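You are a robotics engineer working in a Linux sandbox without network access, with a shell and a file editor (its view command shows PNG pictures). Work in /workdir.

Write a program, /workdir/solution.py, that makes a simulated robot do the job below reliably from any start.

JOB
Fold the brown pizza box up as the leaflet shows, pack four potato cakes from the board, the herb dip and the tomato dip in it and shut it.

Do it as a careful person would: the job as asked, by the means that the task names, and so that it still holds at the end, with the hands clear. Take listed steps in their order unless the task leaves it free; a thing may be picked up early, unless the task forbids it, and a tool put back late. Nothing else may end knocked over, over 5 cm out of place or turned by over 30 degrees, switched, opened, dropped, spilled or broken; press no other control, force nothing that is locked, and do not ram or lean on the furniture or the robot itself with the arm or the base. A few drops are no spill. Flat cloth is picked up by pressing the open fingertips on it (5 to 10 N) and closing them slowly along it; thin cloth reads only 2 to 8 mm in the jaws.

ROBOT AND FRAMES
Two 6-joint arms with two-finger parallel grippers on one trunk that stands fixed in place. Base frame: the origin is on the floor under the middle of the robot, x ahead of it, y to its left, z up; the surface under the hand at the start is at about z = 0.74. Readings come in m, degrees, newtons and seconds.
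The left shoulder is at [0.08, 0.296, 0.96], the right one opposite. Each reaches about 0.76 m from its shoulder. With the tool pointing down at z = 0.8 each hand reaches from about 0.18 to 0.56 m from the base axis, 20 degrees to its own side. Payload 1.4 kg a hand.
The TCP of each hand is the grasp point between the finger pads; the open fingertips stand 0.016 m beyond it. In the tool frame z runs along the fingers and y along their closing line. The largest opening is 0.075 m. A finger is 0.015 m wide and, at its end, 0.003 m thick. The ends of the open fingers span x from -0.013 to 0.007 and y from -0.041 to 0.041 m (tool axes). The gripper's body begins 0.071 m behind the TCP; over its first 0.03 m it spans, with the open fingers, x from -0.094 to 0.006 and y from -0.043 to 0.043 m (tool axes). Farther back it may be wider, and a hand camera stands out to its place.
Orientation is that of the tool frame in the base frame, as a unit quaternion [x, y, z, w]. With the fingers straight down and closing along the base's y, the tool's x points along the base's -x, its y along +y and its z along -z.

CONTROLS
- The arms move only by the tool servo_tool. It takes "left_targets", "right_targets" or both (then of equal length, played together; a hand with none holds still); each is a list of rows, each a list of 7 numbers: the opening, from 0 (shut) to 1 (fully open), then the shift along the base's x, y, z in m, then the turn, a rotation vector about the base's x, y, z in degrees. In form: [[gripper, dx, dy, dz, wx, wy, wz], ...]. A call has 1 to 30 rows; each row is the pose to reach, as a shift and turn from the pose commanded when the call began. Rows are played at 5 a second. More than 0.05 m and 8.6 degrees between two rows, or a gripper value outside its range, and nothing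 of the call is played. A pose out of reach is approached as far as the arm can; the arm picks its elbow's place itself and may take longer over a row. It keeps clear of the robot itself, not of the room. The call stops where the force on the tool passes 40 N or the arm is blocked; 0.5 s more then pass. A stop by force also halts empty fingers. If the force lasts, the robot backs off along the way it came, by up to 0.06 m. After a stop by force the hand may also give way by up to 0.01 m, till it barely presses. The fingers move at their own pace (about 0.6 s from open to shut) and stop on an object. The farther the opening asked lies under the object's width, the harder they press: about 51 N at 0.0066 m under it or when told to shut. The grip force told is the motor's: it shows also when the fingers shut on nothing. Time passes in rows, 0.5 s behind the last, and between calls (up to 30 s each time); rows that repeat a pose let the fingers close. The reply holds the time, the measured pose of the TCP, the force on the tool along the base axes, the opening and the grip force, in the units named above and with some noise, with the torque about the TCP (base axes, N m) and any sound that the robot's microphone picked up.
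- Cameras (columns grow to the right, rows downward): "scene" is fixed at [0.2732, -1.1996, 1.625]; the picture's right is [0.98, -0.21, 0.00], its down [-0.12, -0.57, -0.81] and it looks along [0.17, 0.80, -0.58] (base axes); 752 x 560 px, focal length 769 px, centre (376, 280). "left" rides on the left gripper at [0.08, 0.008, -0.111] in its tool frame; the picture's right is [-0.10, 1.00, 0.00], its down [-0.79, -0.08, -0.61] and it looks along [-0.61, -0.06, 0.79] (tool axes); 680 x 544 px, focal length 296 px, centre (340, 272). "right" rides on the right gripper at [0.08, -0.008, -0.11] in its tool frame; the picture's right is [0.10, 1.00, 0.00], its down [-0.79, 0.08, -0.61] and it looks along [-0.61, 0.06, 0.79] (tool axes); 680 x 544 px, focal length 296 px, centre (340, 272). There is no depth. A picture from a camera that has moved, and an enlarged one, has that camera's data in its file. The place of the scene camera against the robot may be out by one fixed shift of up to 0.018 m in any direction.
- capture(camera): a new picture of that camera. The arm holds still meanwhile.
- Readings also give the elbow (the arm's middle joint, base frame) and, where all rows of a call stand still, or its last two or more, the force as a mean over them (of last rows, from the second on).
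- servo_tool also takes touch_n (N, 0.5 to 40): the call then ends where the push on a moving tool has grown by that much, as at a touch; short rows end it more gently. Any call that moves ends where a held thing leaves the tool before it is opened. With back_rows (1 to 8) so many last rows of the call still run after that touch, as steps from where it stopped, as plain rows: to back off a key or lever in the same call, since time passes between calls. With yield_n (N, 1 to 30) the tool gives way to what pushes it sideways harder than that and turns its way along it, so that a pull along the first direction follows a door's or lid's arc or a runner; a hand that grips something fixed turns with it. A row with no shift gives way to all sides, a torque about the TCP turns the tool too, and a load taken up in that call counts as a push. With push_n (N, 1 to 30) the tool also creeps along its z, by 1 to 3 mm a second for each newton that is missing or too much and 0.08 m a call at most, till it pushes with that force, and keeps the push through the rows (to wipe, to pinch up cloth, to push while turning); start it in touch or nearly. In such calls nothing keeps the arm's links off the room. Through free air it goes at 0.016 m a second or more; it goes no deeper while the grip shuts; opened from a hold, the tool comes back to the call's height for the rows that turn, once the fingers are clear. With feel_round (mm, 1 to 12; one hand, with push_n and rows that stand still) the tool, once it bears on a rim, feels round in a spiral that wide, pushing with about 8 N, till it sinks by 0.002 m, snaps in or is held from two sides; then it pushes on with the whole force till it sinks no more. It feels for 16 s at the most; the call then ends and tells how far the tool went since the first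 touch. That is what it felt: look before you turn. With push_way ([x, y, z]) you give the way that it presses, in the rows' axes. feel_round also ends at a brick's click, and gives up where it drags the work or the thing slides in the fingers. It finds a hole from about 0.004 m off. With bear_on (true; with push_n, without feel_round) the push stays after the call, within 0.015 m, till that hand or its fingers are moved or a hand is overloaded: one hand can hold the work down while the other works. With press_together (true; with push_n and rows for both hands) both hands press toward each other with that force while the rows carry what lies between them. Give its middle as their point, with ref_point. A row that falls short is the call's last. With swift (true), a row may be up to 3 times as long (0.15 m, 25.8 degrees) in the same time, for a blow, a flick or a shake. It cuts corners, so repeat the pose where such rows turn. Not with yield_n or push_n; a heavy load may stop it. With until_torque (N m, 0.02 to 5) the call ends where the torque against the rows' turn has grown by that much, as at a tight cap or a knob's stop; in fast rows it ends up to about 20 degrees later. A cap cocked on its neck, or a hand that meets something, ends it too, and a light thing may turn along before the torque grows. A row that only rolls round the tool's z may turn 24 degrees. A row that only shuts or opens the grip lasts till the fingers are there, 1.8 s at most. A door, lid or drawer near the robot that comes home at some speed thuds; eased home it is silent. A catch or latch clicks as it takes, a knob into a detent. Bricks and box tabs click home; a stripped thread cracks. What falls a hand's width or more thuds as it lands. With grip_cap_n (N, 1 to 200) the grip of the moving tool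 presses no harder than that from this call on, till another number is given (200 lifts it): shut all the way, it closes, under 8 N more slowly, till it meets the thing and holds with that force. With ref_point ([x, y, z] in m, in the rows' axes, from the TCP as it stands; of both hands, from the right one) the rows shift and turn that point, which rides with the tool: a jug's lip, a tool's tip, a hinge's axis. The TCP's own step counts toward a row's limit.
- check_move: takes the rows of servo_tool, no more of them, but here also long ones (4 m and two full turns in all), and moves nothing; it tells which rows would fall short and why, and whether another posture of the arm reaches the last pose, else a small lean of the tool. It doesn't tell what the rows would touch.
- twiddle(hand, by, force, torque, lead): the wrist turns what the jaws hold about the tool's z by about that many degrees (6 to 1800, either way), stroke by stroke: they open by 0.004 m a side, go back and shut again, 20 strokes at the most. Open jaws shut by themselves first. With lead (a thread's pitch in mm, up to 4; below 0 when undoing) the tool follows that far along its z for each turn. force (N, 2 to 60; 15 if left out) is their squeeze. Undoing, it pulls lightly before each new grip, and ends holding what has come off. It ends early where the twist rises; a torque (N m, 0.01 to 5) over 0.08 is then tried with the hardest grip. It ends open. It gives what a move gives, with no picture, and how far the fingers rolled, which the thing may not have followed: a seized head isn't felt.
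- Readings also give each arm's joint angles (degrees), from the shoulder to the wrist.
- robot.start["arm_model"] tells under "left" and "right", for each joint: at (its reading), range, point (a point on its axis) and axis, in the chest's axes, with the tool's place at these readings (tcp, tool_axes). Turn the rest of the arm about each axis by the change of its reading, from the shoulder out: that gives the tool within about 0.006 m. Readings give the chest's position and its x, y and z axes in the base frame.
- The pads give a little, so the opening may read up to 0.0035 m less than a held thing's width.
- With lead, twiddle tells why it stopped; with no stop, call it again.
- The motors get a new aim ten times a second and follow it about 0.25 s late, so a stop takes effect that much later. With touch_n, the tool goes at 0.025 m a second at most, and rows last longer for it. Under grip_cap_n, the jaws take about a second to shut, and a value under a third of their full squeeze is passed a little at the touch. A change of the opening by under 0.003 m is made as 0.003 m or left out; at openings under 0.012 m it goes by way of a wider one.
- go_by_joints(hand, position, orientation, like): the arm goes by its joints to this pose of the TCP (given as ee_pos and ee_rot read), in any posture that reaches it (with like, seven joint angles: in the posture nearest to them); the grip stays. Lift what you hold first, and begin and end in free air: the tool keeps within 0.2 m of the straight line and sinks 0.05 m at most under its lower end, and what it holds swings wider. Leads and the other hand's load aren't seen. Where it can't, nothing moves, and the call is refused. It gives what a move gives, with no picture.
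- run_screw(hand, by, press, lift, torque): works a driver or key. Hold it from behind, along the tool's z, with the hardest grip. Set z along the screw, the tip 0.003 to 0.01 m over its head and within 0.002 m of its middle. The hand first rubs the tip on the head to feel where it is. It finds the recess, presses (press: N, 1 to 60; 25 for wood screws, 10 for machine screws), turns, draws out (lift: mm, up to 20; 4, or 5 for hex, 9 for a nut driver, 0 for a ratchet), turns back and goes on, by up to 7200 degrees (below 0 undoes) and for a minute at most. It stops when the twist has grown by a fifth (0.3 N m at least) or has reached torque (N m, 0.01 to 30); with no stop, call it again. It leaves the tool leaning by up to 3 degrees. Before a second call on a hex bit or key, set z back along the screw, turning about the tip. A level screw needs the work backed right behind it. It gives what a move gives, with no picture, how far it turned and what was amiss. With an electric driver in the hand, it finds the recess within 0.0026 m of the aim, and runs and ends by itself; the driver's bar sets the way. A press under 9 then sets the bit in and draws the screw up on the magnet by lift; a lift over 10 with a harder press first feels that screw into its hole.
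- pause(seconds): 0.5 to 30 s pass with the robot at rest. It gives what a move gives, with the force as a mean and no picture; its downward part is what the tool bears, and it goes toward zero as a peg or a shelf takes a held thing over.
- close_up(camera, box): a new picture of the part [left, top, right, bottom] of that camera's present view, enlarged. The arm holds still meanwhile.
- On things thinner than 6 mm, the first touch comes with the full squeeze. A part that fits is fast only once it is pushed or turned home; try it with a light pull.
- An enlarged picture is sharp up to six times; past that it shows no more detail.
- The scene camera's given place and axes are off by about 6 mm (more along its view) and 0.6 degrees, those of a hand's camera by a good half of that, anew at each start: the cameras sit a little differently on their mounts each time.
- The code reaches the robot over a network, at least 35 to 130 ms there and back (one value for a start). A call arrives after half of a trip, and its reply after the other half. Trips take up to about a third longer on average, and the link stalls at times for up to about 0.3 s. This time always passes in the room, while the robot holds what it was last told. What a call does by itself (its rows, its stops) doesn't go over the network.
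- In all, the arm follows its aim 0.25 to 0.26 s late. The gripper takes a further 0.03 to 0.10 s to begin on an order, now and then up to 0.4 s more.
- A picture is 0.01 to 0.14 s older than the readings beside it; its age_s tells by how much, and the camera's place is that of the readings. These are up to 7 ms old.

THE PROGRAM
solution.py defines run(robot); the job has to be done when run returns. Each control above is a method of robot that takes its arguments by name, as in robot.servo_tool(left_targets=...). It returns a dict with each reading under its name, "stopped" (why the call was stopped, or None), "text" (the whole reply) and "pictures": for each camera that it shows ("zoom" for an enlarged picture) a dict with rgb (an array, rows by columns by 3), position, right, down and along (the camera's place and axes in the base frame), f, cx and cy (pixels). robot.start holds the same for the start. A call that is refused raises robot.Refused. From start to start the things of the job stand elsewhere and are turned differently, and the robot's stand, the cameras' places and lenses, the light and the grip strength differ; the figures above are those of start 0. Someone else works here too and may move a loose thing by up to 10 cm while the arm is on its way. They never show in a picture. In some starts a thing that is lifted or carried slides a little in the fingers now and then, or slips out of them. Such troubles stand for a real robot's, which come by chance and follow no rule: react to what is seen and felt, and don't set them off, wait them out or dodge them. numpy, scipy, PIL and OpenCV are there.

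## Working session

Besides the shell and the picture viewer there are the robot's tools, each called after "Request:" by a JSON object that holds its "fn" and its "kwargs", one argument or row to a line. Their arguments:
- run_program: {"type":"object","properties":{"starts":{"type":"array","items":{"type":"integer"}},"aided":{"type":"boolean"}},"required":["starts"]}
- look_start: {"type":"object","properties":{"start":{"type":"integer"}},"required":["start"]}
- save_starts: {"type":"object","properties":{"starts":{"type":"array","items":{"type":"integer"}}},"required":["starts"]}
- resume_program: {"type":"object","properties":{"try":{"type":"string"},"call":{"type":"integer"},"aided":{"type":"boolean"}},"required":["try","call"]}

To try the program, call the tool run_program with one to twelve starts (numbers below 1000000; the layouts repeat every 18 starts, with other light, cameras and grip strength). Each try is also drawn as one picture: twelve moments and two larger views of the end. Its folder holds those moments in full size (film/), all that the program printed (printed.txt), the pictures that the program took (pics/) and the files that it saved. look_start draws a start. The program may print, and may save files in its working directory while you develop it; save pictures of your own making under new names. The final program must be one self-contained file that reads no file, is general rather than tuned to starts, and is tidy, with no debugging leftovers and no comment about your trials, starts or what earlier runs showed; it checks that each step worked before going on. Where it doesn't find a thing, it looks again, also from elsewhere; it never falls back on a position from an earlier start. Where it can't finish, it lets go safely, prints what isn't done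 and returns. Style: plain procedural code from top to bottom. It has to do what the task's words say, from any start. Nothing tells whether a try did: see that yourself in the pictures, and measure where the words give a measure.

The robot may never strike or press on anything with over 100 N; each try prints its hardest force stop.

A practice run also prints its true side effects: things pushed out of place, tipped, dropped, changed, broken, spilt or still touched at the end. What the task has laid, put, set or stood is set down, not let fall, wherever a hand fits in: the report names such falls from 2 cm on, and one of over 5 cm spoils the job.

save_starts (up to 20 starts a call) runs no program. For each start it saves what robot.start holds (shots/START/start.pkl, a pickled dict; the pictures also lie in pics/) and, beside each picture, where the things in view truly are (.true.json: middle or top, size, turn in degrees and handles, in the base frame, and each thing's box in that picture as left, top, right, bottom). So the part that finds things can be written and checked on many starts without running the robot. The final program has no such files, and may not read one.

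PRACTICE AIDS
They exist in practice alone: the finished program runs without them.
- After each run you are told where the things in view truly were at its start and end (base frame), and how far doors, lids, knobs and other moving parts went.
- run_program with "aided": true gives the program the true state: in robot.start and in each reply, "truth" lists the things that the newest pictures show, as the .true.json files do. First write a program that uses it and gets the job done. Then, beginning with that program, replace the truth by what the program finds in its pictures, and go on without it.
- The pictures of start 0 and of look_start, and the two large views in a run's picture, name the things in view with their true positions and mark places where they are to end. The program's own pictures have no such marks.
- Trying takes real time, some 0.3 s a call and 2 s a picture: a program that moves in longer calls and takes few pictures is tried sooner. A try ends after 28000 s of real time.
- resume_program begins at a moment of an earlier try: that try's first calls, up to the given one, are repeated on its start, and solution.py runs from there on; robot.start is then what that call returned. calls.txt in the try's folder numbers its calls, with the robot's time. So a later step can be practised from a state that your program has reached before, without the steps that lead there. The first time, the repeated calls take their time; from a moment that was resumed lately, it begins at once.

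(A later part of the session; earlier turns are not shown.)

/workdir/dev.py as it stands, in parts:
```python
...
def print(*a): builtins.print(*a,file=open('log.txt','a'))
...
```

View /tmp/a.png

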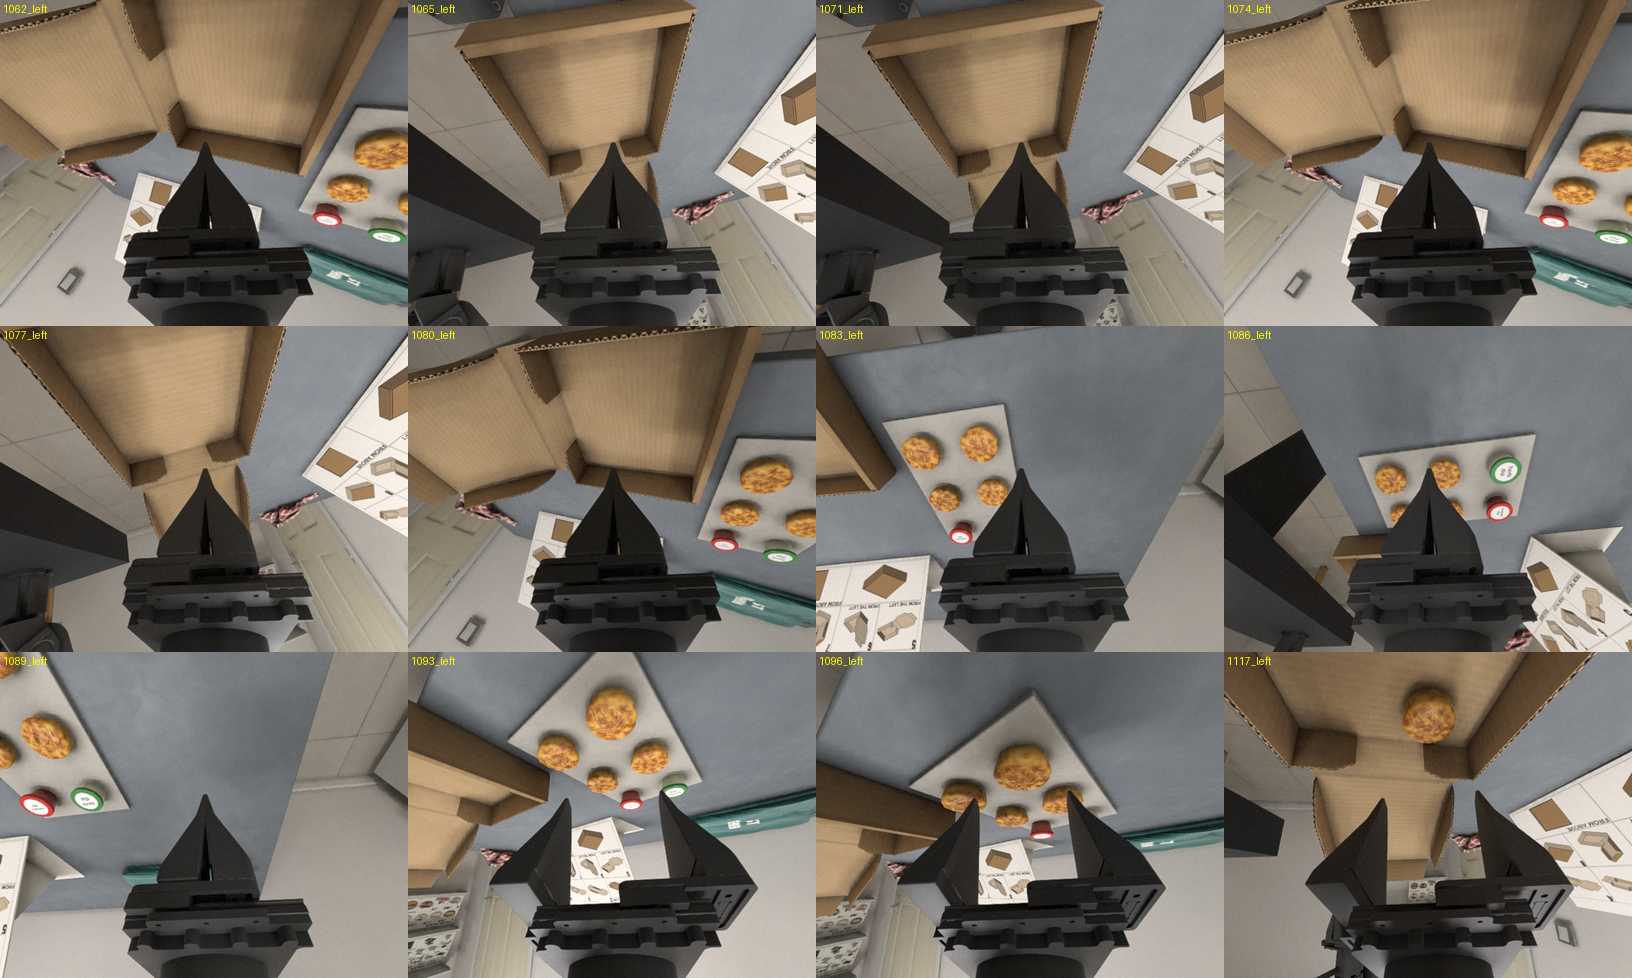

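View /tmp/b.png

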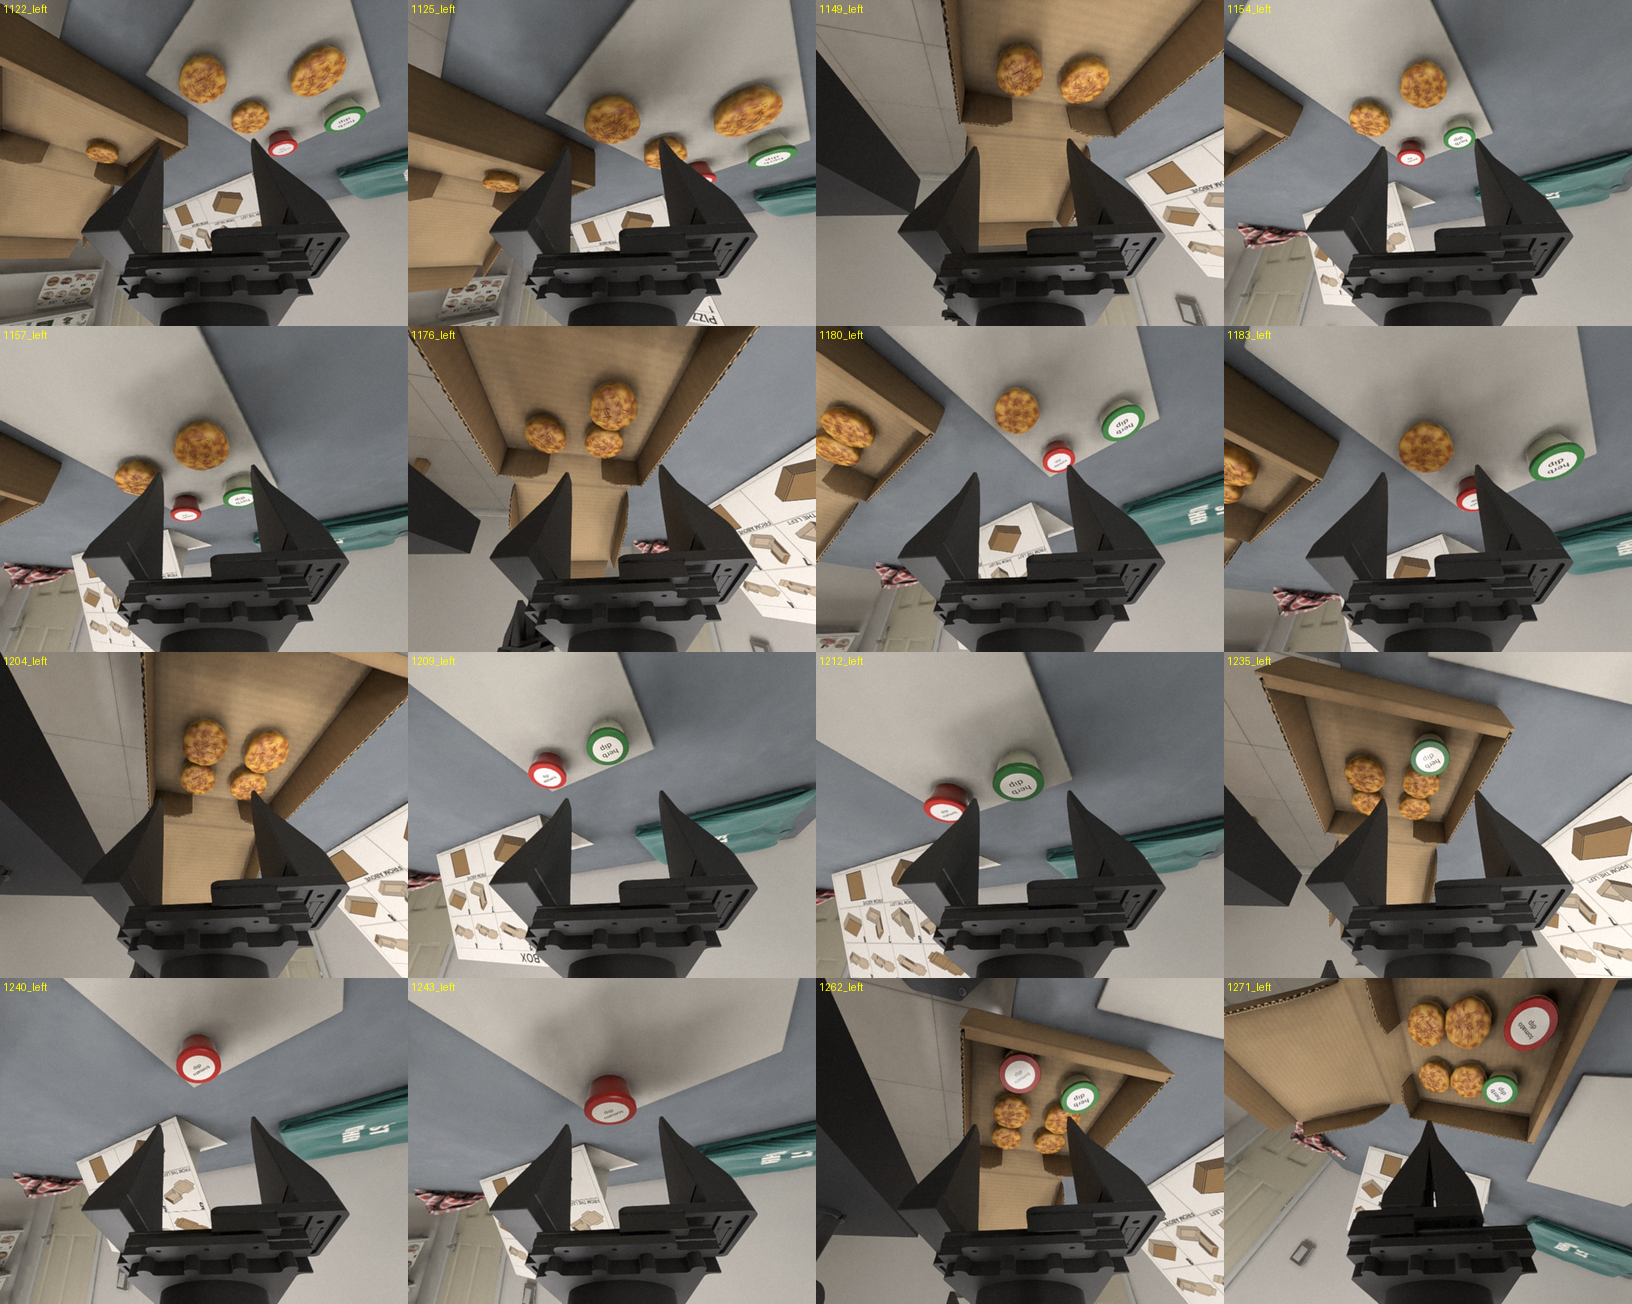

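```bash
cd /workdir && sed -n 1032,1202p runs/158_start135/calls.txt | grep -v check_move | awk '{printf "%s:%s(%.1f) ", $1, substr($4,1,3), $2-p; p=$2; if($4=="capture") printf "\n"}'; echo; cat e28.py; ls runs | tail -30
```

```text
1032:cap(1519.7) 
1034:ser(2.0) 1035:cap(0.1) 
1037:ser(1.0) 1039:ser(1.5) 1041:ser(1.5) 1043:ser(1.8) 1045:ser(1.9) 1047:ser(4.7) 1049:ser(1.1) 1051:ser(1.0) 1053:ser(1.7) 1055:ser(3.8) 1056:cap(0.0) 
1058:go_(1.5) 1060:ser(2.7) 1061:cap(0.1) 
1063:ser(1.8) 1064:cap(0.1) 
1066:ser(1.0) 1068:ser(1.5) 1070:ser(1.5) 1072:ser(1.2) 1074:ser(2.0) 1076:ser(3.9) 1077:pau(1.1) 1078:pau(1.1) 1080:ser(1.0) 1082:ser(1.1) 1084:ser(1.7) 1086:ser(4.1) 1087:cap(0.1) 
1089:go_(1.2) 1091:ser(3.9) 1092:cap(0.1) 
1094:ser(1.8) 1095:cap(0.1) 
1097:ser(1.0) 1099:ser(1.5) 1101:ser(1.5) 1103:ser(2.8) 1105:ser(4.3) 1107:ser(1.0) 1109:ser(1.1) 1111:ser(1.7) 1113:ser(3.7) 1114:cap(0.0) 
1117:ser(3.2) 1118:cap(0.1) 
1120:ser(2.0) 1121:cap(0.1) 
1123:ser(1.0) 1125:ser(1.5) 1127:ser(1.6) 1129:ser(1.7) 1131:ser(1.9) 1133:ser(3.9) 1135:ser(1.3) 1137:ser(1.0) 1139:ser(1.7) 1141:ser(3.7) 1142:cap(0.1) 
1144:go_(1.4) 1146:ser(4.3) 1147:cap(0.1) 
1149:ser(1.9) 1150:cap(0.0) 
1152:ser(1.1) 1154:ser(1.5) 1156:ser(1.6) 1158:ser(1.3) 1160:ser(1.3) 1162:ser(4.6) 1164:ser(5.2) 1166:ser(1.1) 1168:ser(1.0) 1170:ser(1.7) 1172:ser(3.7) 1173:cap(0.1) 
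1176:ser(3.7) 1177:cap(0.1) 
1179:ser(1.8) 1180:cap(0.1) 
1182:ser(1.0) 1184:ser(1.5) 1186:ser(1.5) 1188:ser(4.5) 1190:ser(5.3) 1192:ser(1.0) 1194:ser(1.1) 1196:ser(1.7) 1198:ser(3.7) 1199:cap(0.1) 
1201:ser(5.7) 1202:cap(0.0) 

def truth_of(item):
    take_view('left')
    I=[x for x in W.last_truth if 'cake' in x['name']]
    if not I: return 'none'
    T=min(I,key=lambda x:np.linalg.norm((GAUGE[0]@x['centre']+GAUGE[1]-item.at)[:2]));P=GAUGE[0]@T['centre']+GAUGE[1]
    return f"d{np.linalg.norm((P-item.at)[:2])*1000:.0f},t{T['tilt']:.0f}"
def cycle(item):
    slant=max(slant_for(item.at),16)
    bearing=free_bearing(item,slant)
    pick(item,bearing,slant)
    side=item.at+rot(UP,bearing)[:,1]*-.1-rot(UP,bearing)[:,0]*.05
    bring(item,over(item.at,.053,bearing,slant,step=.016),over(side,.06,bearing-25,slant,step=.04,turn=8))
    set_down(item,item.at,bearing,slant)
    print('T',truth_of(item))
def run(robot):
    set_up(robot);begin(robot);look_round()
    E=[]
    for rep in range(6):
        for k in range(4):
            item=sorted([f for f in W.food if f.kind=='cake'],key=lambda f:f.at[0]+.3*f.at[1])[k]
            if not try_to(cycle,item): take_stock()
        for k in range(4):
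            move('left',way(g=1,n=3));move('left',way(g=.0445/.075,n=9),grip_cap_n=200)
            e=[W.reply['left_finger_force']]+[W.robot.pause(seconds=.5)['left_finger_force'] for _ in range(2)]
            move('left',way(W.arm['left'].p+W.arm['left'].R@tip()+UP*.01*(-1)**k));E+=e+[W.reply['left_finger_force']]
    print('E',len(E),np.percentile(E,[50,90,99,100]))
156_start121
156_start122
156_start123
156_start125
156_start126
156_start127
156_start128
156_start129
157_start117
157_start118
157_start119
157_start120
157_start121
157_start122
157_start123
157_start125
157_start126
157_start127
158_start130
158_start131
158_start132
158_start133
158_start134
158_start135
158_start137
158_start138
158_start139
158_start140
158_start141
158_start142
```

```bash
cd /workdir && cat look.py lid.py dev.py mk.sh e0.py
```

```text
# ---------------------------------------------------------------- looking round

DOWN = tool(-UP, np.array([0, 1., 0]))
PARKED = {'left': np.array([.3, .36, .94]), 'right': np.array([.24, -.55, .94])}
# Fingertip x, y, z, then the bearing that the fingers lean towards, their lean and the hand's roll.
SURVEY = {
    'left': [(.42, .15, .86, -90, 20, 0), (.34, -.05, .86, -45, 40, -45), (.3, -.12, .88, -90, 40, 45), (.38, -.15, .88, 0, 40, -45),
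             (.34, -.05, .86, 0, 40, -135), (.42, -.08, .88, -90, 20, -135), (.34, 0, .87, -135, 40, -90), (.36, .1, .88, 0, 0, -70),
             (.47, .1, .88, -20, 10, 0), (.42, .12, .86, -45, 40, -45)],
    'right': [(.38, -.5, .86, 90, 20, -45), (.38, -.5, .88, 45, 40, 45), (.4, -.4, .86, -45, 30, 90), (.3, -.15, .9, -45, 40, 135),
              (.4, -.2, .87, 0, 0, 70), (.38, -.35, .86, 180, 20, 0), (.4, -.3, .86, 0, 30, -45), (.32, -.08, .86, 0, 0, -45),
              (.38, -.2, .87, 90, 35, -90)]}


def posture(bearing, tilt, roll):
    return rot(np.cross(rot(UP, bearing)[:, 0], UP), tilt) @ rot(UP, roll) @ DOWN


def on_box(x, y, z=0):
    return W.box.c + W.box.B @ [x, y, z]


def upright(h, point, roll=0, easy=.44):
    """The hand rolled so far from the arm's own direction, and upright unless it has to lean forward to reach the point."""
    offset = (point - W.arm[h].foot)[:2]
    return posture(heading(offset), np.clip((np.linalg.norm(offset) - easy) / .0035, 0, 38), heading(offset) + roll)


def rise(h, height):
    """Lift the hand till both fingertips are this far above the table, leaning it outward if the wrist needs that."""
    a = W.arm[h]
    lowest = min((a.p + a.R @ tip(a.g, finger))[2] for finger in (-1, 1))
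    if lowest < TABLE + height - .005:
        goal = a.p + a.R @ tip() + UP * (TABLE + height - lowest)
        turns = (rot(np.cross(goal - a.foot, UP), outward) @ a.R for outward in range(0, 60, 4))
        move(h, way(goal, next((R for R in turns if room(h, goal, R) > 1), a.R), push=0 * UP))


def park(h):
    if np.linalg.norm(W.arm[h].p - PARKED[h]) > .05:
        rise(h, .1)
        travel(h, PARKED[h], posture(0, 0, -50 if h == 'right' else 0), 0)


def look_down(h, spot, facing, height=.13):
    """A view from about above this point, the camera facing that way."""
    foot = W.arm[h].foot * [1, 1, 0]
    offset = (spot + facing * .08 - foot) * [1, 1, 0]
    point = foot + unit(offset) * np.clip(np.linalg.norm(offset), .22, .52) + UP * (TABLE + height)
    rise(h, .08)
    travel(h, point, upright(h, point, np.clip(wrap(heading(facing) - heading(offset)), -108, 108), .42), 0)
    return develop(take_view(h))


def observe(y=0, worked=(), h='right', far=False):
    """Look at the box from two sides, about this far along it, and update its pose and the worked creases' angles."""
    expected = W.box
    looks = (.04, 9, .13, False), (.15, 39, .15, False), (.15, 39, .13, False), (.06, 15, .18, True), (.15, 39, .14, False)
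    for distance, turn, height, lost in looks[far:]:
        if lost:
            for hand in HANDS:
                park(hand)
            W.box = search([develop(take_view('scene'))], expected, .25, np.arange(-150, 151, 5))
        way_on = 1 if y > .1 or h == 'left' else -1
        stations = [(on_box(0, y - .12 * way_on), W.box.B[:, 1] * way_on), (on_box(.09, y), -W.box.B[:, 0])]
        stations.sort(key=lambda station: station[1] @ W.arm[h].R[:, 0])
        found = fit_box([look_down(h, *station, height) for station in stations], W.box, worked, distance, turn)
        W.box = reshaped(found.box, {**W.box.angle, **found.angles})
        seen(found, found.angles)  #DEV
        if found.sure:
            return
    raise Failed('the box is not seen in the shape it should have')


def survey():
    """Look at the flat blank from all round: this calibrates the arms and finds the blank and the table's edge."""
    for attempt in range(3):
        views = []
        for h in HANDS:
            park(h)
        before = take_view('scene')
        for h in HANDS:
            for x, y, z, *turn in SURVEY[h]:
                travel(h, np.array([x, y, z]), posture(*turn), 0)
                views.append(take_view(h))
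            park(h)
        after = take_view('scene')
        W.gain = {camera: table_colour([v for v in views + [after] if v.camera == camera]) for camera in (*HANDS, 'scene')}
        rough = search([develop(v) for v in views], new_box(.47, -.2, 180), .2, np.arange(-75, 76, 5))
        first, last = (search([develop(v)], rough, .14, np.arange(-30, 31, 2)) for v in (before, after))
        undisturbed = np.linalg.norm(first.c - last.c) < .009 and abs(first.yaw - last.yaw) < 3
        W.box = calibrate(views, rough) if undisturbed else None
        if W.box:
            W.edge = table_edge(views)
            return
    raise Failed('the flat box is not found')


# ---------------------------------------------------------------- the lid

def pull_lid():
    """Pinch the lid's near wing and draw the lid up, far enough for its end to stay off the table."""
    def pose(wall, lid, **k):
        a, t = np.radians([wall, wall + lid])
        point = on_box(.092, .1015 + .0535 * np.cos(a) + .075 * np.cos(t) - .02 * np.sin(t),
                       HALF + .0535 * np.sin(a) + .075 * np.sin(t) + .02 * np.cos(t))
        return way(point, rot(across, (wall + lid) * .65 - 15) @ R, **k)

    h, across = 'right', W.box.B[:, 0]
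    R = easier(h, on_box(.092, .23, .02), tool(-UP, across))
    start = pose(W.box.angle['back wall'], W.box.angle['lid'])
    reach_over(h, start.at, start.R, .04, height=.08)
    move(h, way(start.at + UP * .04, start.R, .5), start, way(n=1), way(g=0, n=6), grip_cap_n=30)
    rp('pinch', h)  #DEV
    move(h, *[pose(a, min(a * .5, 8 + a * .22), push=rot(across, a) @ UP * np.interp(a, (0, 17, 60), (0, 2, 3.5)))
              for a in np.linspace(W.box.angle['back wall'], 42, 10)], way(n=3))
    rp('pulled', h)  #DEV
    move(h, *[pose(a, a * .2, push=0 * UP) for a in np.linspace(42, 21, 4)], way(g=.5, n=3), way(pose(21, 0).at + UP * .12))
    W.box.angle['back wall'] = 10


def behind_lid(y, z, tilt, ahead=0, down=0):
    """The right hand's shut fingertips at this place of the box's middle plane, pointing to its front and pushing ahead and down."""
    back, point = W.box.B[:, 1], on_box(0, y, z)
    slant = 25 if tilt > 30 else np.interp(W.box.c[0], (.33, .37), (13, 25))
    turns = [rot(back, slant) @ hand_turn(-back, 1, 0, t) for t in range(tilt, 8, -2)]
    return way(point, next((R for R in turns if room('right', point, R) > 2), turns[-1]), 0, -ahead * back - down * UP, step=.012)


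def sweep(*path):
    move('right', *[behind_lid(*stage) for stage in path], way(n=1))
    rp('sweep', 'right')  #DEV


def get_behind_lid():
    """Bring the right hand round the lid's end and push the lid up till the back wall is nearly upright."""
    a = np.radians(W.box.angle['back wall'])
    end, z = .1015 + .2455 * np.cos(a), np.clip(.2455 * np.sin(a) - .05, .024, .08)
    start = behind_lid(min(.42, end + .11), .19, 20)
    travel('right', start.at, start.R, 0)
    if W.box.angle['back wall'] < 65:
        sweep((end + .08, z + .03, 35), (end + .04, z, 50), (end - .02, z, 55), (max(.18, end - .07), .09, 55, 1))
    sweep((.17, .09, 55, 2))


def lift_lid():
    """While the left hand holds the box down, the right creases the back wall upright."""
    hold_down('left', on_box(0, 0), 10)
    if W.box.angle['back wall'] < 12:
        pull_lid()
        rise('right', .16)
    get_behind_lid()
    sweep((.12, .09, 55, 3), *[(.1, .09, 55, 3)] * 8)
    sweep((.2, .1, 55), (.36, .1, 40), (.42, .16, 20))
    move('left', way(push=0 * UP, n=3), way(on_box(0, -.03, .11)))


def raise_lid(x, y):
    for attempt in range(3):
        place_box(x, y, .1, .008)
        try_to(lift_lid)
        observe(0, ['lid'], 'left')
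        if W.box.angle['back wall'] > 20:
            return park('right')
    raise Failed('the back wall does not stay up')


def fork(y, z, tilt, w, ahead=0, up=0):
    """The left hand astride the front wall, its inner fingertip at this place of the box's middle plane."""
    slant = np.clip((radius('left', on_box(0, -.08)) - .44) / .004, 0, 25)
    return front_pose((-.1015 - y, z - HALF), tilt, w, (-ahead, up), 0, slant)


def pinch_front():
    """Take the front wall in the left hand, and set the box back by as much as shutting it will push it towards the board."""
    move('left', fork(-.078, .034, 0, .04), way(n=1), way(g=0, n=5), grip_cap_n=35)
    rp('pinch', 'left')  #DEV
    if not .006 < width('left') < .02:
        raise Hitch('the front wall is not between the fingers')
    a, before = W.arm['left'], fingertip('left')
    move('left', way(a.p + a.R @ tip() + W.box.B[:, 1] * .022, step=.006), way(n=2))
    W.box.c = W.box.c + (fingertip('left') - before) * [1, 1, 0]


def close_lid():
    """The right hand brings the lid down; the left steadies the front wall, then leads the flap in behind it like a shoehorn."""
    half_shut = W.box.angle['lid'] > 25
    start = fork(-.15, .11, 30, .04) if half_shut else fork(-.078, .11, 0, .04)
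    reach_over('left', start.at, start.R, .04, start.ref, .01)
    move('left', start, way(n=2))
    if half_shut:
        move('left', fork(-.103, .075, 45, .04))
    else:
        pinch_front()
    get_behind_lid()
    sweep((.15, .1, 55, 2), (.1, .11, 55, 2), (.068, .105, 50, 2, 1))
    move('left', *[fork(-.083, .037, 0, .03), fork(-.083, .044, 30, .035)] * (not half_shut), fork(-.083, .047, 55, .04), way(n=1))
    rp('fork', 'left')  #DEV
    sweep((.035, .103, 40, 1, 1), (0, .094, 30, 0, 1))
    move('left', fork(-.085, .045, 42, .035, 1), way(n=1), fork(-.087, .043, 30, .035, 1), way(n=1), fork(-.0885, .042, 20, .035, 1), way(n=1))
    rp('steep', 'left')  #DEV
    sweep((-.02, .094, 30, 0, 4), (-.02, .085, 30, 0, 7), (-.02, .075, 30, 0, 10))
    move('left', fork(-.103, .075, 20, .035, -1, 2), fork(-.15, .11, 30, .035))
    press_lid()


def press_lid():
    start = behind_lid(-.02, .075, 25)
    reach_over('right', start.at, start.R, 0, height=.06)
    sweep(*[(-.02, .056, 25, 0, 10)] * 6)
    sweep((-.02, .056, 25), (-.02, .08, 25), (.05, .14, 35), (.2, .15, 35))


def shut_lid():
    closed = 0
    for attempt in range(5):
        if closed > 165:
            park('left')
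        try_to(press_lid if closed > 165 else close_lid)
        observe(-.16, ['lid'], 'left')
        closed = W.box.angle['back wall'] + W.box.angle['lid']
        if closed > 175:
            return
    raise Failed('the lid does not stay shut')
np.set_printoptions(precision=3,suppress=True,linewidth=200)
import pickle,os,builtins
def print(*a): builtins.print(*a,file=open('log.txt','a'))
def say(*a): builtins.print(*a);print(*a)
TR={};HIDE=[];LOUD=[0];GAUGE=[np.eye(3),np.zeros(3)];NV=[0]
def trace():
    r=W.reply;note(r)
    extra=[l for l in r['text'].split('\n') if not any(k in l.split(':')[0] for k in('clock','_ee_','_force','mean force','_torque','_width','_joint angles','_elbow','joints allow','chest','stops so far'))]
    if extra: print(f"{r['clock']:.0f} EXTRA",[e[:160] for e in extra])
def note(r):
    for t in r.get('truth') or []: TR[t['name'].replace('brown pizza box ','')]=t
    W.last_truth=r.get('truth') or []
def sq(a): return ','.join(map(str,a))
def short(n): return ''.join(w[0] for w in n.split())
TN=lambda n:{'flap':'lid flap'}.get(n,n.replace('near','right').replace('far','left'))
def tbox():
    b=TR.get('brown pizza box')
    if not b: return W.box.c,W.box.B
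    return GAUGE[0]@[*b['centre'][:2],.74]+GAUGE[1],GAUGE[0]@rot(UP,b['yaw'])
def gauge():
    GAUGE[:]=np.eye(3),np.zeros(3);c,B=tbox();Q=W.box.B@B.T;GAUGE[:]=Q,W.box.c-Q@c
def angles():
    b=TR.get('brown pizza box')
    if not b: return ''
    return (f"TILT{b['tilt']:.0f} " if b['tilt']>1 else '')+' '.join(f"{short(t['name'][16:])}={t['now']:.0f}" for t in sorted(W.last_truth,key=lambda t:t['name']) if abs(t.get('now',0))>2.5 and not any(k in t['name'] for k in HIDE))
def seen(f,worked):
    c,B=tbox();NV[0]=W.robot.n;save()
    print(f"{W.reply['clock']:.0f} see{NV[0]} @{sq((f.box.c[:2]*1000).round().astype(int))},{f.box.yaw:.0f} d{sq(((f.box.c-c)[:2]*1000).round().astype(int))},{heading(B.T@f.box.B[:,0]):.1f} {len(f.hits)}/{len(f.tried)}",*[f"{short(n)}={f.box.angle[n]:.0f}" for n in worked],'|',angles())
    ims=[]
    pickle.dump(([dict(camera=v.camera,rgb=cv2.imencode('.png',v.rgb)[1],free=np.packbits(v.free>.5),p=v.p,R=v.R,f=v.f,centre=v.centre) for v in f.views],f.box,W.gain,c,B,W.last_truth),open(f'vw{NV[0]}.pkl','wb'))
    for v in f.views:
        im=v.rgb.copy()
        for P in panel_corners(f.box):
            if ((P-v.p)@v.R[:,2]).min()>.02: cv2.polylines(im,[np.round((project(v,(P[::2]+P[1::2])/2)-.5)*16).astype(np.int32)],True,(0,0,255),1,cv2.LINE_AA,4)
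        ims.append(im)
    cv2.imwrite(f'see{NV[0]}.jpg',np.hstack(ims)[...,::-1])
def zoom(P,size):
    if not hasattr(W,'scene0'): W.scene0=W.robot.capture(camera='scene')['pictures']['scene']
    p=W.scene0;d=np.asarray(P)-p['position'];z=d@p['along'];u,v=p['cx']+p['f']*(d@p['right'])/z,p['cy']+p['f']*(d@p['down'])/z
    w=size/2*p['f']/z;hh=w*560/752;u=np.clip(u,w,752-w);v=np.clip(v,hh,560-hh)
    note(W.robot.close_up(camera='scene',box=[int(u-w),int(v-hh),int(u+w),int(v+hh)]))
def rp(t,h,level=1):
    if level>LOUD[0]: return
    g=width(h)/.075;p,R=true_pose(h);c,B=tbox();f=lambda v:sq((B.T@(p+R@v-c)*1000).round(0).astype(int))
    print(f"{W.reply['clock']:.0f}   {t} {h[0]}",f(tip(g,-1)),f(tip(g,1)),'z',sq((B.T@R[:,2]*100).round(0).astype(int)),f"w{width(h)*1000:.0f} g{W.reply[h+'_finger_force']:.0f}",'F',sq((B.T@force(h)).round(0).astype(int)),'b',sq((B.T@(c-W.box.c)*1000)[:2].round().astype(int)),angles())
class Spy:
    def __init__(s,r): s.r=r;s.n=0;s.start=r.start;s.Refused=r.Refused
    def __getattr__(s,k):
        def f(**a):
            s.n+=1;r=getattr(s.r,k)(**a)
            if k=='capture': note(r)
            if k!='servo_tool' and 'heard' in r['text']: print('HEARD in',k,s.n,r['text'][r['text'].index('heard'):][:40])
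            return r
        return f
def save():
    d={k:v for k,v in vars(W).items() if k not in('robot','scene0')};d['reply']={k:v for k,v in W.reply.items() if k not in('pictures','arm_model')}
    pickle.dump((d,GAUGE,TR,NV,W.robot.n),open(f'st{W.robot.n}.pkl','wb'))
def mark(name):
    save();print('MARK',name,W.robot.n,round(W.reply['clock']));builtins.print(name.split()[-1],W.robot.n,end='; ')
def restore(robot,blob):
    import base64,zlib
    d,g,tr,nv,n=pickle.loads(zlib.decompress(base64.b64decode(blob)));vars(W).update(d);GAUGE[:]=g;TR.update(tr);NV[:]=nv
    for a in W.arm.values(): a.lost=getattr(a,'lost',True)
    W.latched=d.get('latched',W.box.angle['front wall']>82);W.filled=d.get('filled',set());W.clicks=0;W.robot=robot;robot.n=n;W.reply=d.get('reply',robot.start)
def food_seen(view,item,near):
    c,B=tbox();T=[t for t in W.last_truth if 'cake' in t['name'] or 'dip' in t['name']]
    P=[GAUGE[0]@[*t['centre'][:2],.74]+GAUGE[1] for t in T]
    f=near[0] if near else item
    e=sq(((f.at-min(P,key=lambda p:np.linalg.norm(p-f.at)))[:2]*1000).round().astype(int)) if P else ''
    if LOUD[0] or not near: print('  food',W.robot.n,item.kind,'box',sq((in_box(f.at)[:2]*1000).round().astype(int)),'err',e,'worth %.2f'%f.worth if near else 'NONE')
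    im=view.rgb.copy();im[view.free<.5]//=2
    for g in food_in(view,.4): cv2.circle(im,tuple(project(view,g.at+UP*.02).round().astype(int)),4,(0,0,255),-1)
    cv2.imwrite(f'food{W.robot.n}.jpg',im[...,::-1])
    pickle.dump((dict(camera=view.camera,rgb=cv2.imencode('.png',view.rgb)[1],free=np.packbits(view.free>.5),p=view.p,R=view.R,f=view.f,centre=view.centre),W.box,W.gain),open(f'fv{W.robot.n}.pkl','wb'))
def blob_miss(robot,blob):
    import base64,zlib
    d=pickle.loads(zlib.decompress(base64.b64decode(blob)))[0];r=d['reply']
    if 'left_ee_pos' in robot.start: return sum(np.linalg.norm(np.subtract(r[h+'_ee_pos'],robot.start[h+'_ee_pos'])) for h in HANDS)
    return min(np.linalg.norm(r[h+'_ee_pos']+Rot.from_quat(r[h+'_ee_rot']).as_matrix()@d['arm'][h].camera_p-p['position'])+abs(p['f']-0)*0 for h,p in robot.start['pictures'].items() if h in HANDS)
def begin(robot):
    if 'BLOB' in globals():
        m=[blob_miss(robot,b) for b in BLOB];print('blob',np.argmin(m),np.round(np.array(m)*1000,1));restore(robot,BLOB[np.argmin(m)])
    else: note(robot.start)
    return getattr(W,'done',0)
_set_up=set_up
def set_up(robot):
    if 'BLOB' not in globals(): _set_up(robot)
import inspect
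STR={}
def stretched(plans):
    for h,v in plans.items():
        e=min(r.q[2] for r in v)
        if e<42:
            n=[f.function for f in inspect.stack(0)[2:8] if f.function not in('go','move','travel','reach_over','sweep','play')][0]+h[0]
            if e<STR.get(n,99)-3: STR[n]=e;print('  elbow',n,round(e))
def held():
    I=[x for x in W.last_truth if 'cake' in x['name'] or 'dip' in x['name']]
    if not I: return
    p,R=true_pose('left');tp=p+R@tip();fw=unit(R[:,2]*[1,1,0])
    T=min(I,key=lambda x:np.linalg.norm(GAUGE[0]@x['centre']+GAUGE[1]-tp));P=GAUGE[0]@T['centre']+GAUGE[1]
    print('held',f"{T['name'][0]} s{np.degrees(np.arccos(-R[2,2])):.0f} f{(P-tp)@fw*1000:.0f} z{(P-tp)[2]*1000:.0f} h{(T['centre'][2]-T['size'][2]/2-.743)*1000:.0f} t{T['tilt']:.0f} w{width('left')*1000:.1f}",sq((in_box(P)[:2]*1000).round().astype(int)))
def force(h):
    return np.array(W.reply[h + '_wrist_force'])


def on_plane(view, pixel, z):
    ray = view.R @ np.r_[(pixel - view.centre) / view.f, 1]
    return view.p + ray * (z - view.p[2]) / ray[2]


#!/bin/bash
# mk.sh driver.py [state.pkl ...]
cat core.py see.py look.py fold.py front.py lid.py pack.py main.py dev.py "$1" > solution.py
shift
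if [ -n "$1" ]; then python -c "
import zlib,base64,sys;print('BLOB=%r'%[base64.b64encode(zlib.compress(open(f,'rb').read())).decode() for f in sys.argv[1:]])" "$@" >> solution.py; fi
cat >> solution.py <<'Y'
_run=run
def run(robot):
    try: _run(Spy(robot))
    except Failed as e: say('FAILED',e)
Y
python -c "import ast;ast.parse(open('solution.py').read())"
HIDE+=['ear','wall top','inner']
_pk=pack
def pack():
    HIDE.extend(['wall','side','wing','flap'])
    try: _pk()
    finally: del HIDE[-4:]
STEPS['packing']=pack
_pr=press_rim
def press_rim(x):
    t=W.reply['clock']
    _pr(x)
    print('rim%.0fs'%(W.reply['clock']-t))
```

```bash
cd /workdir && cat > solution.py <<'E'
def run(robot):
    print(robot.start.get('text', '')[:900])
E
```

```text
(no output)
```

Request:
{"fn": "resume_program", "kwargs": {
  "try": "158_start135",
  "call": 1113
}}

```text
start 135: the program ran to its end; ended at 1595 s after 0 calls; force stops 0; side effects: potato cake broken; picture: runs/159_start135/film.png
truly, at the start (base frame, m): brown pizza box middle [0.489, -0.259, 0.741], turned 173.0 degrees; potato cake middle [0.404, 0.014, 0.758], turned 162.0 degrees; brown pizza box inside top [0.489, -0.261, 0.743], turned 173.0 degrees; potato cake middle [0.492, 0.016, 0.758], turned -58.0 degrees; potato cake middle [0.399, 0.1, 0.758], turned 92.0 degrees; potato cake middle [0.486, 0.101, 0.758], turned -128.0 degrees; herb dip middle [0.577, 0.105, 0.761], turned -88.0 degrees; tomato dip middle [0.58, 0.019, 0.761], turned -88.0 degrees; board middle [0.49, 0.059, 0.744], turned -88.0 degrees; brown pizza box right front ear middle [0.384, -0.118, 0.741], turned to -0.0 degrees (shut 90.0, open 0.0); brown pizza box right side middle [0.368, -0.244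, 0.741], turned to 0.0 degrees (shut 90.0, open 0.0); brown pizza box inner wall middle [0.512, -0.076, 0.741], turned to 0.0 degrees (shut 90.0, open 0.0); brown pizza box right back ear middle [0.352, -0.37, 0.741], turned to 0.0 degrees (shut 90.0, open 0.0); brown pizza box front wall middle [0.505, -0.133, 0.741], turned to -0.0 degrees (shut 90.0, open 0.0); brown pizza box wall top middle [0.509, -0.104, 0.741], turned to -0.0 degrees (shut 90.0, open 0.0); brown pizza box back wall middle [0.473, -0.386, 0.741], turned to -0.0 degrees (shut 90.0, open 0.0)
truly, at the end (base frame, m): brown pizza box middle [0.342, -0.157, 0.741], turned -180.0 degrees; potato cake middle [0.376, -0.211, 0.753], turned 51.0 degrees; brown pizza box inside top [0.342, -0.158, 0.743], turned -180.0 degrees; potato cake middle [0.304, -0.212, 0.753], turned 129.0 degrees; potato cake middle [0.377, -0.159, 0.753], turned -176.0 degrees; potato cake middle [0.492, 0.016, 0.758], turned -58.0 degrees; herb dip middle [0.577, 0.105, 0.761], turned -88.0 degrees; tomato dip middle [0.58, 0.019, 0.761], turned -88.0 degrees; brown pizza box left side middle [0.439, -0.157, 0.767], turned to 89.1 degrees (shut 90.0, open 0.0); brown pizza box wall top middle [0.342, -0.058, 0.793], turned to 87.3 degrees (shut 90.0, open 0.0); brown pizza box inner wall middle [0.342, -0.062, 0.768], turned to 91.9 degrees (shut 90.0, open 0.0); brown pizza box front wall middle [0.342, -0.055, 0.767], turned to 89.4 degrees (shut 90.0, open 0.0); brown pizza box left back ear middle [0.411, -0.257, 0.767], turned to 86.6 degrees (shut 90.0, open 0.0); brown pizza box lid flap middle [0.342, -0.471, 0.888], turned to 50.5 degrees (shut 90.0, open 0.0); brown pizza box right side middle [0.246, -0.157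, 0.767], turned to 90.1 degrees (shut 90.0, open 0.0); brown pizza box right front ear middle [0.275, -0.058, 0.767], turned to 89.6 degrees (shut 90.0, open 0.0)
truly, parts that move: brown pizza box right front ear turns from 90 (shut) to 0 (open) degrees: -0 at the start, -1 to 163 on the way, 89.6 at the end; brown pizza box right side turns from 90 (shut) to 0 (open) degrees: 0 at the start, 0 to 131.8 on the way, 90.1 at the end; brown pizza box inner wall turns from 90 (shut) to 0 (open) degrees: 0 at the start, 0 to 121.3 on the way, 91.9 at the end; brown pizza box right back ear turns from 90 (shut) to 0 (open) degrees: 0 at the start, -1 to 161.6 on the way, 87.5 at the end; brown pizza box front wall turns from 90 (shut) to 0 (open) degrees: -0 at the start, -0.2 to 91 on the way, 89.4 at the end; brown pizza box wall top turns from 90 (shut) to 0 (open) degrees: -0 at the start, -0.7 to 87.8 on the way, 87.3 at the end; brown pizza box back wall turns from 90 (shut) to 0 (open) degrees: -0 at the start, -1 to 90.5 on the way, 31.7 at the end; brown pizza box right lid wing turns from 90 (shut) to 0 (open) degrees: 0 at the start, 0 to 126.1 on the way, 90.4 at the end
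clock: 1595.0
left_ee_pos: [0.3665, -0.164, 0.8645]
left_ee_rot: [0.557, 0.798, -0.137, 0.188]
left_wrist_force: [-0.4, 0.4, -2.6]
left_mean force: [-0.75, 0.09, -2.7]
left_ft_torque: [-0.02, -0.09, 0.01]
left_gripper_width: 0.0745
left_finger_force: 0.0
left_joint angles: [55.5, 55.3, 0.0, 50.9, 47.7, 83.1, -12.7]
left_elbow: [0.1941, 0.105, 1.1098]
right_ee_pos: [0.2397, -0.5489, 0.9566]
right_ee_rot: [0.429, 0.903, -0.019, -0.004]
right_wrist_force: [-1.1, 0.3, 0.7]
right_mean force: [0.21, 0.03, -0.24]
right_ft_torque: [0.02, -0.02, 0.02]
right_gripper_width: 0.0
right_finger_force: 0.0
right_joint angles: [-52.7, 16.8, 0.0, 90.4, 72.1, 92.2, -1.9]
right_elbow: [0.118, -0.3771, 1.2129]
left joints allow a turn about the tool's z of: [100.0, -130.0]
chest position: [-0.0001, 0.0, 0.9599]
chest axes: [[1.0, 0.0, 0.0], [0.0, 1.0, 0.0], [0.0, 0.0, 1.0]]
```

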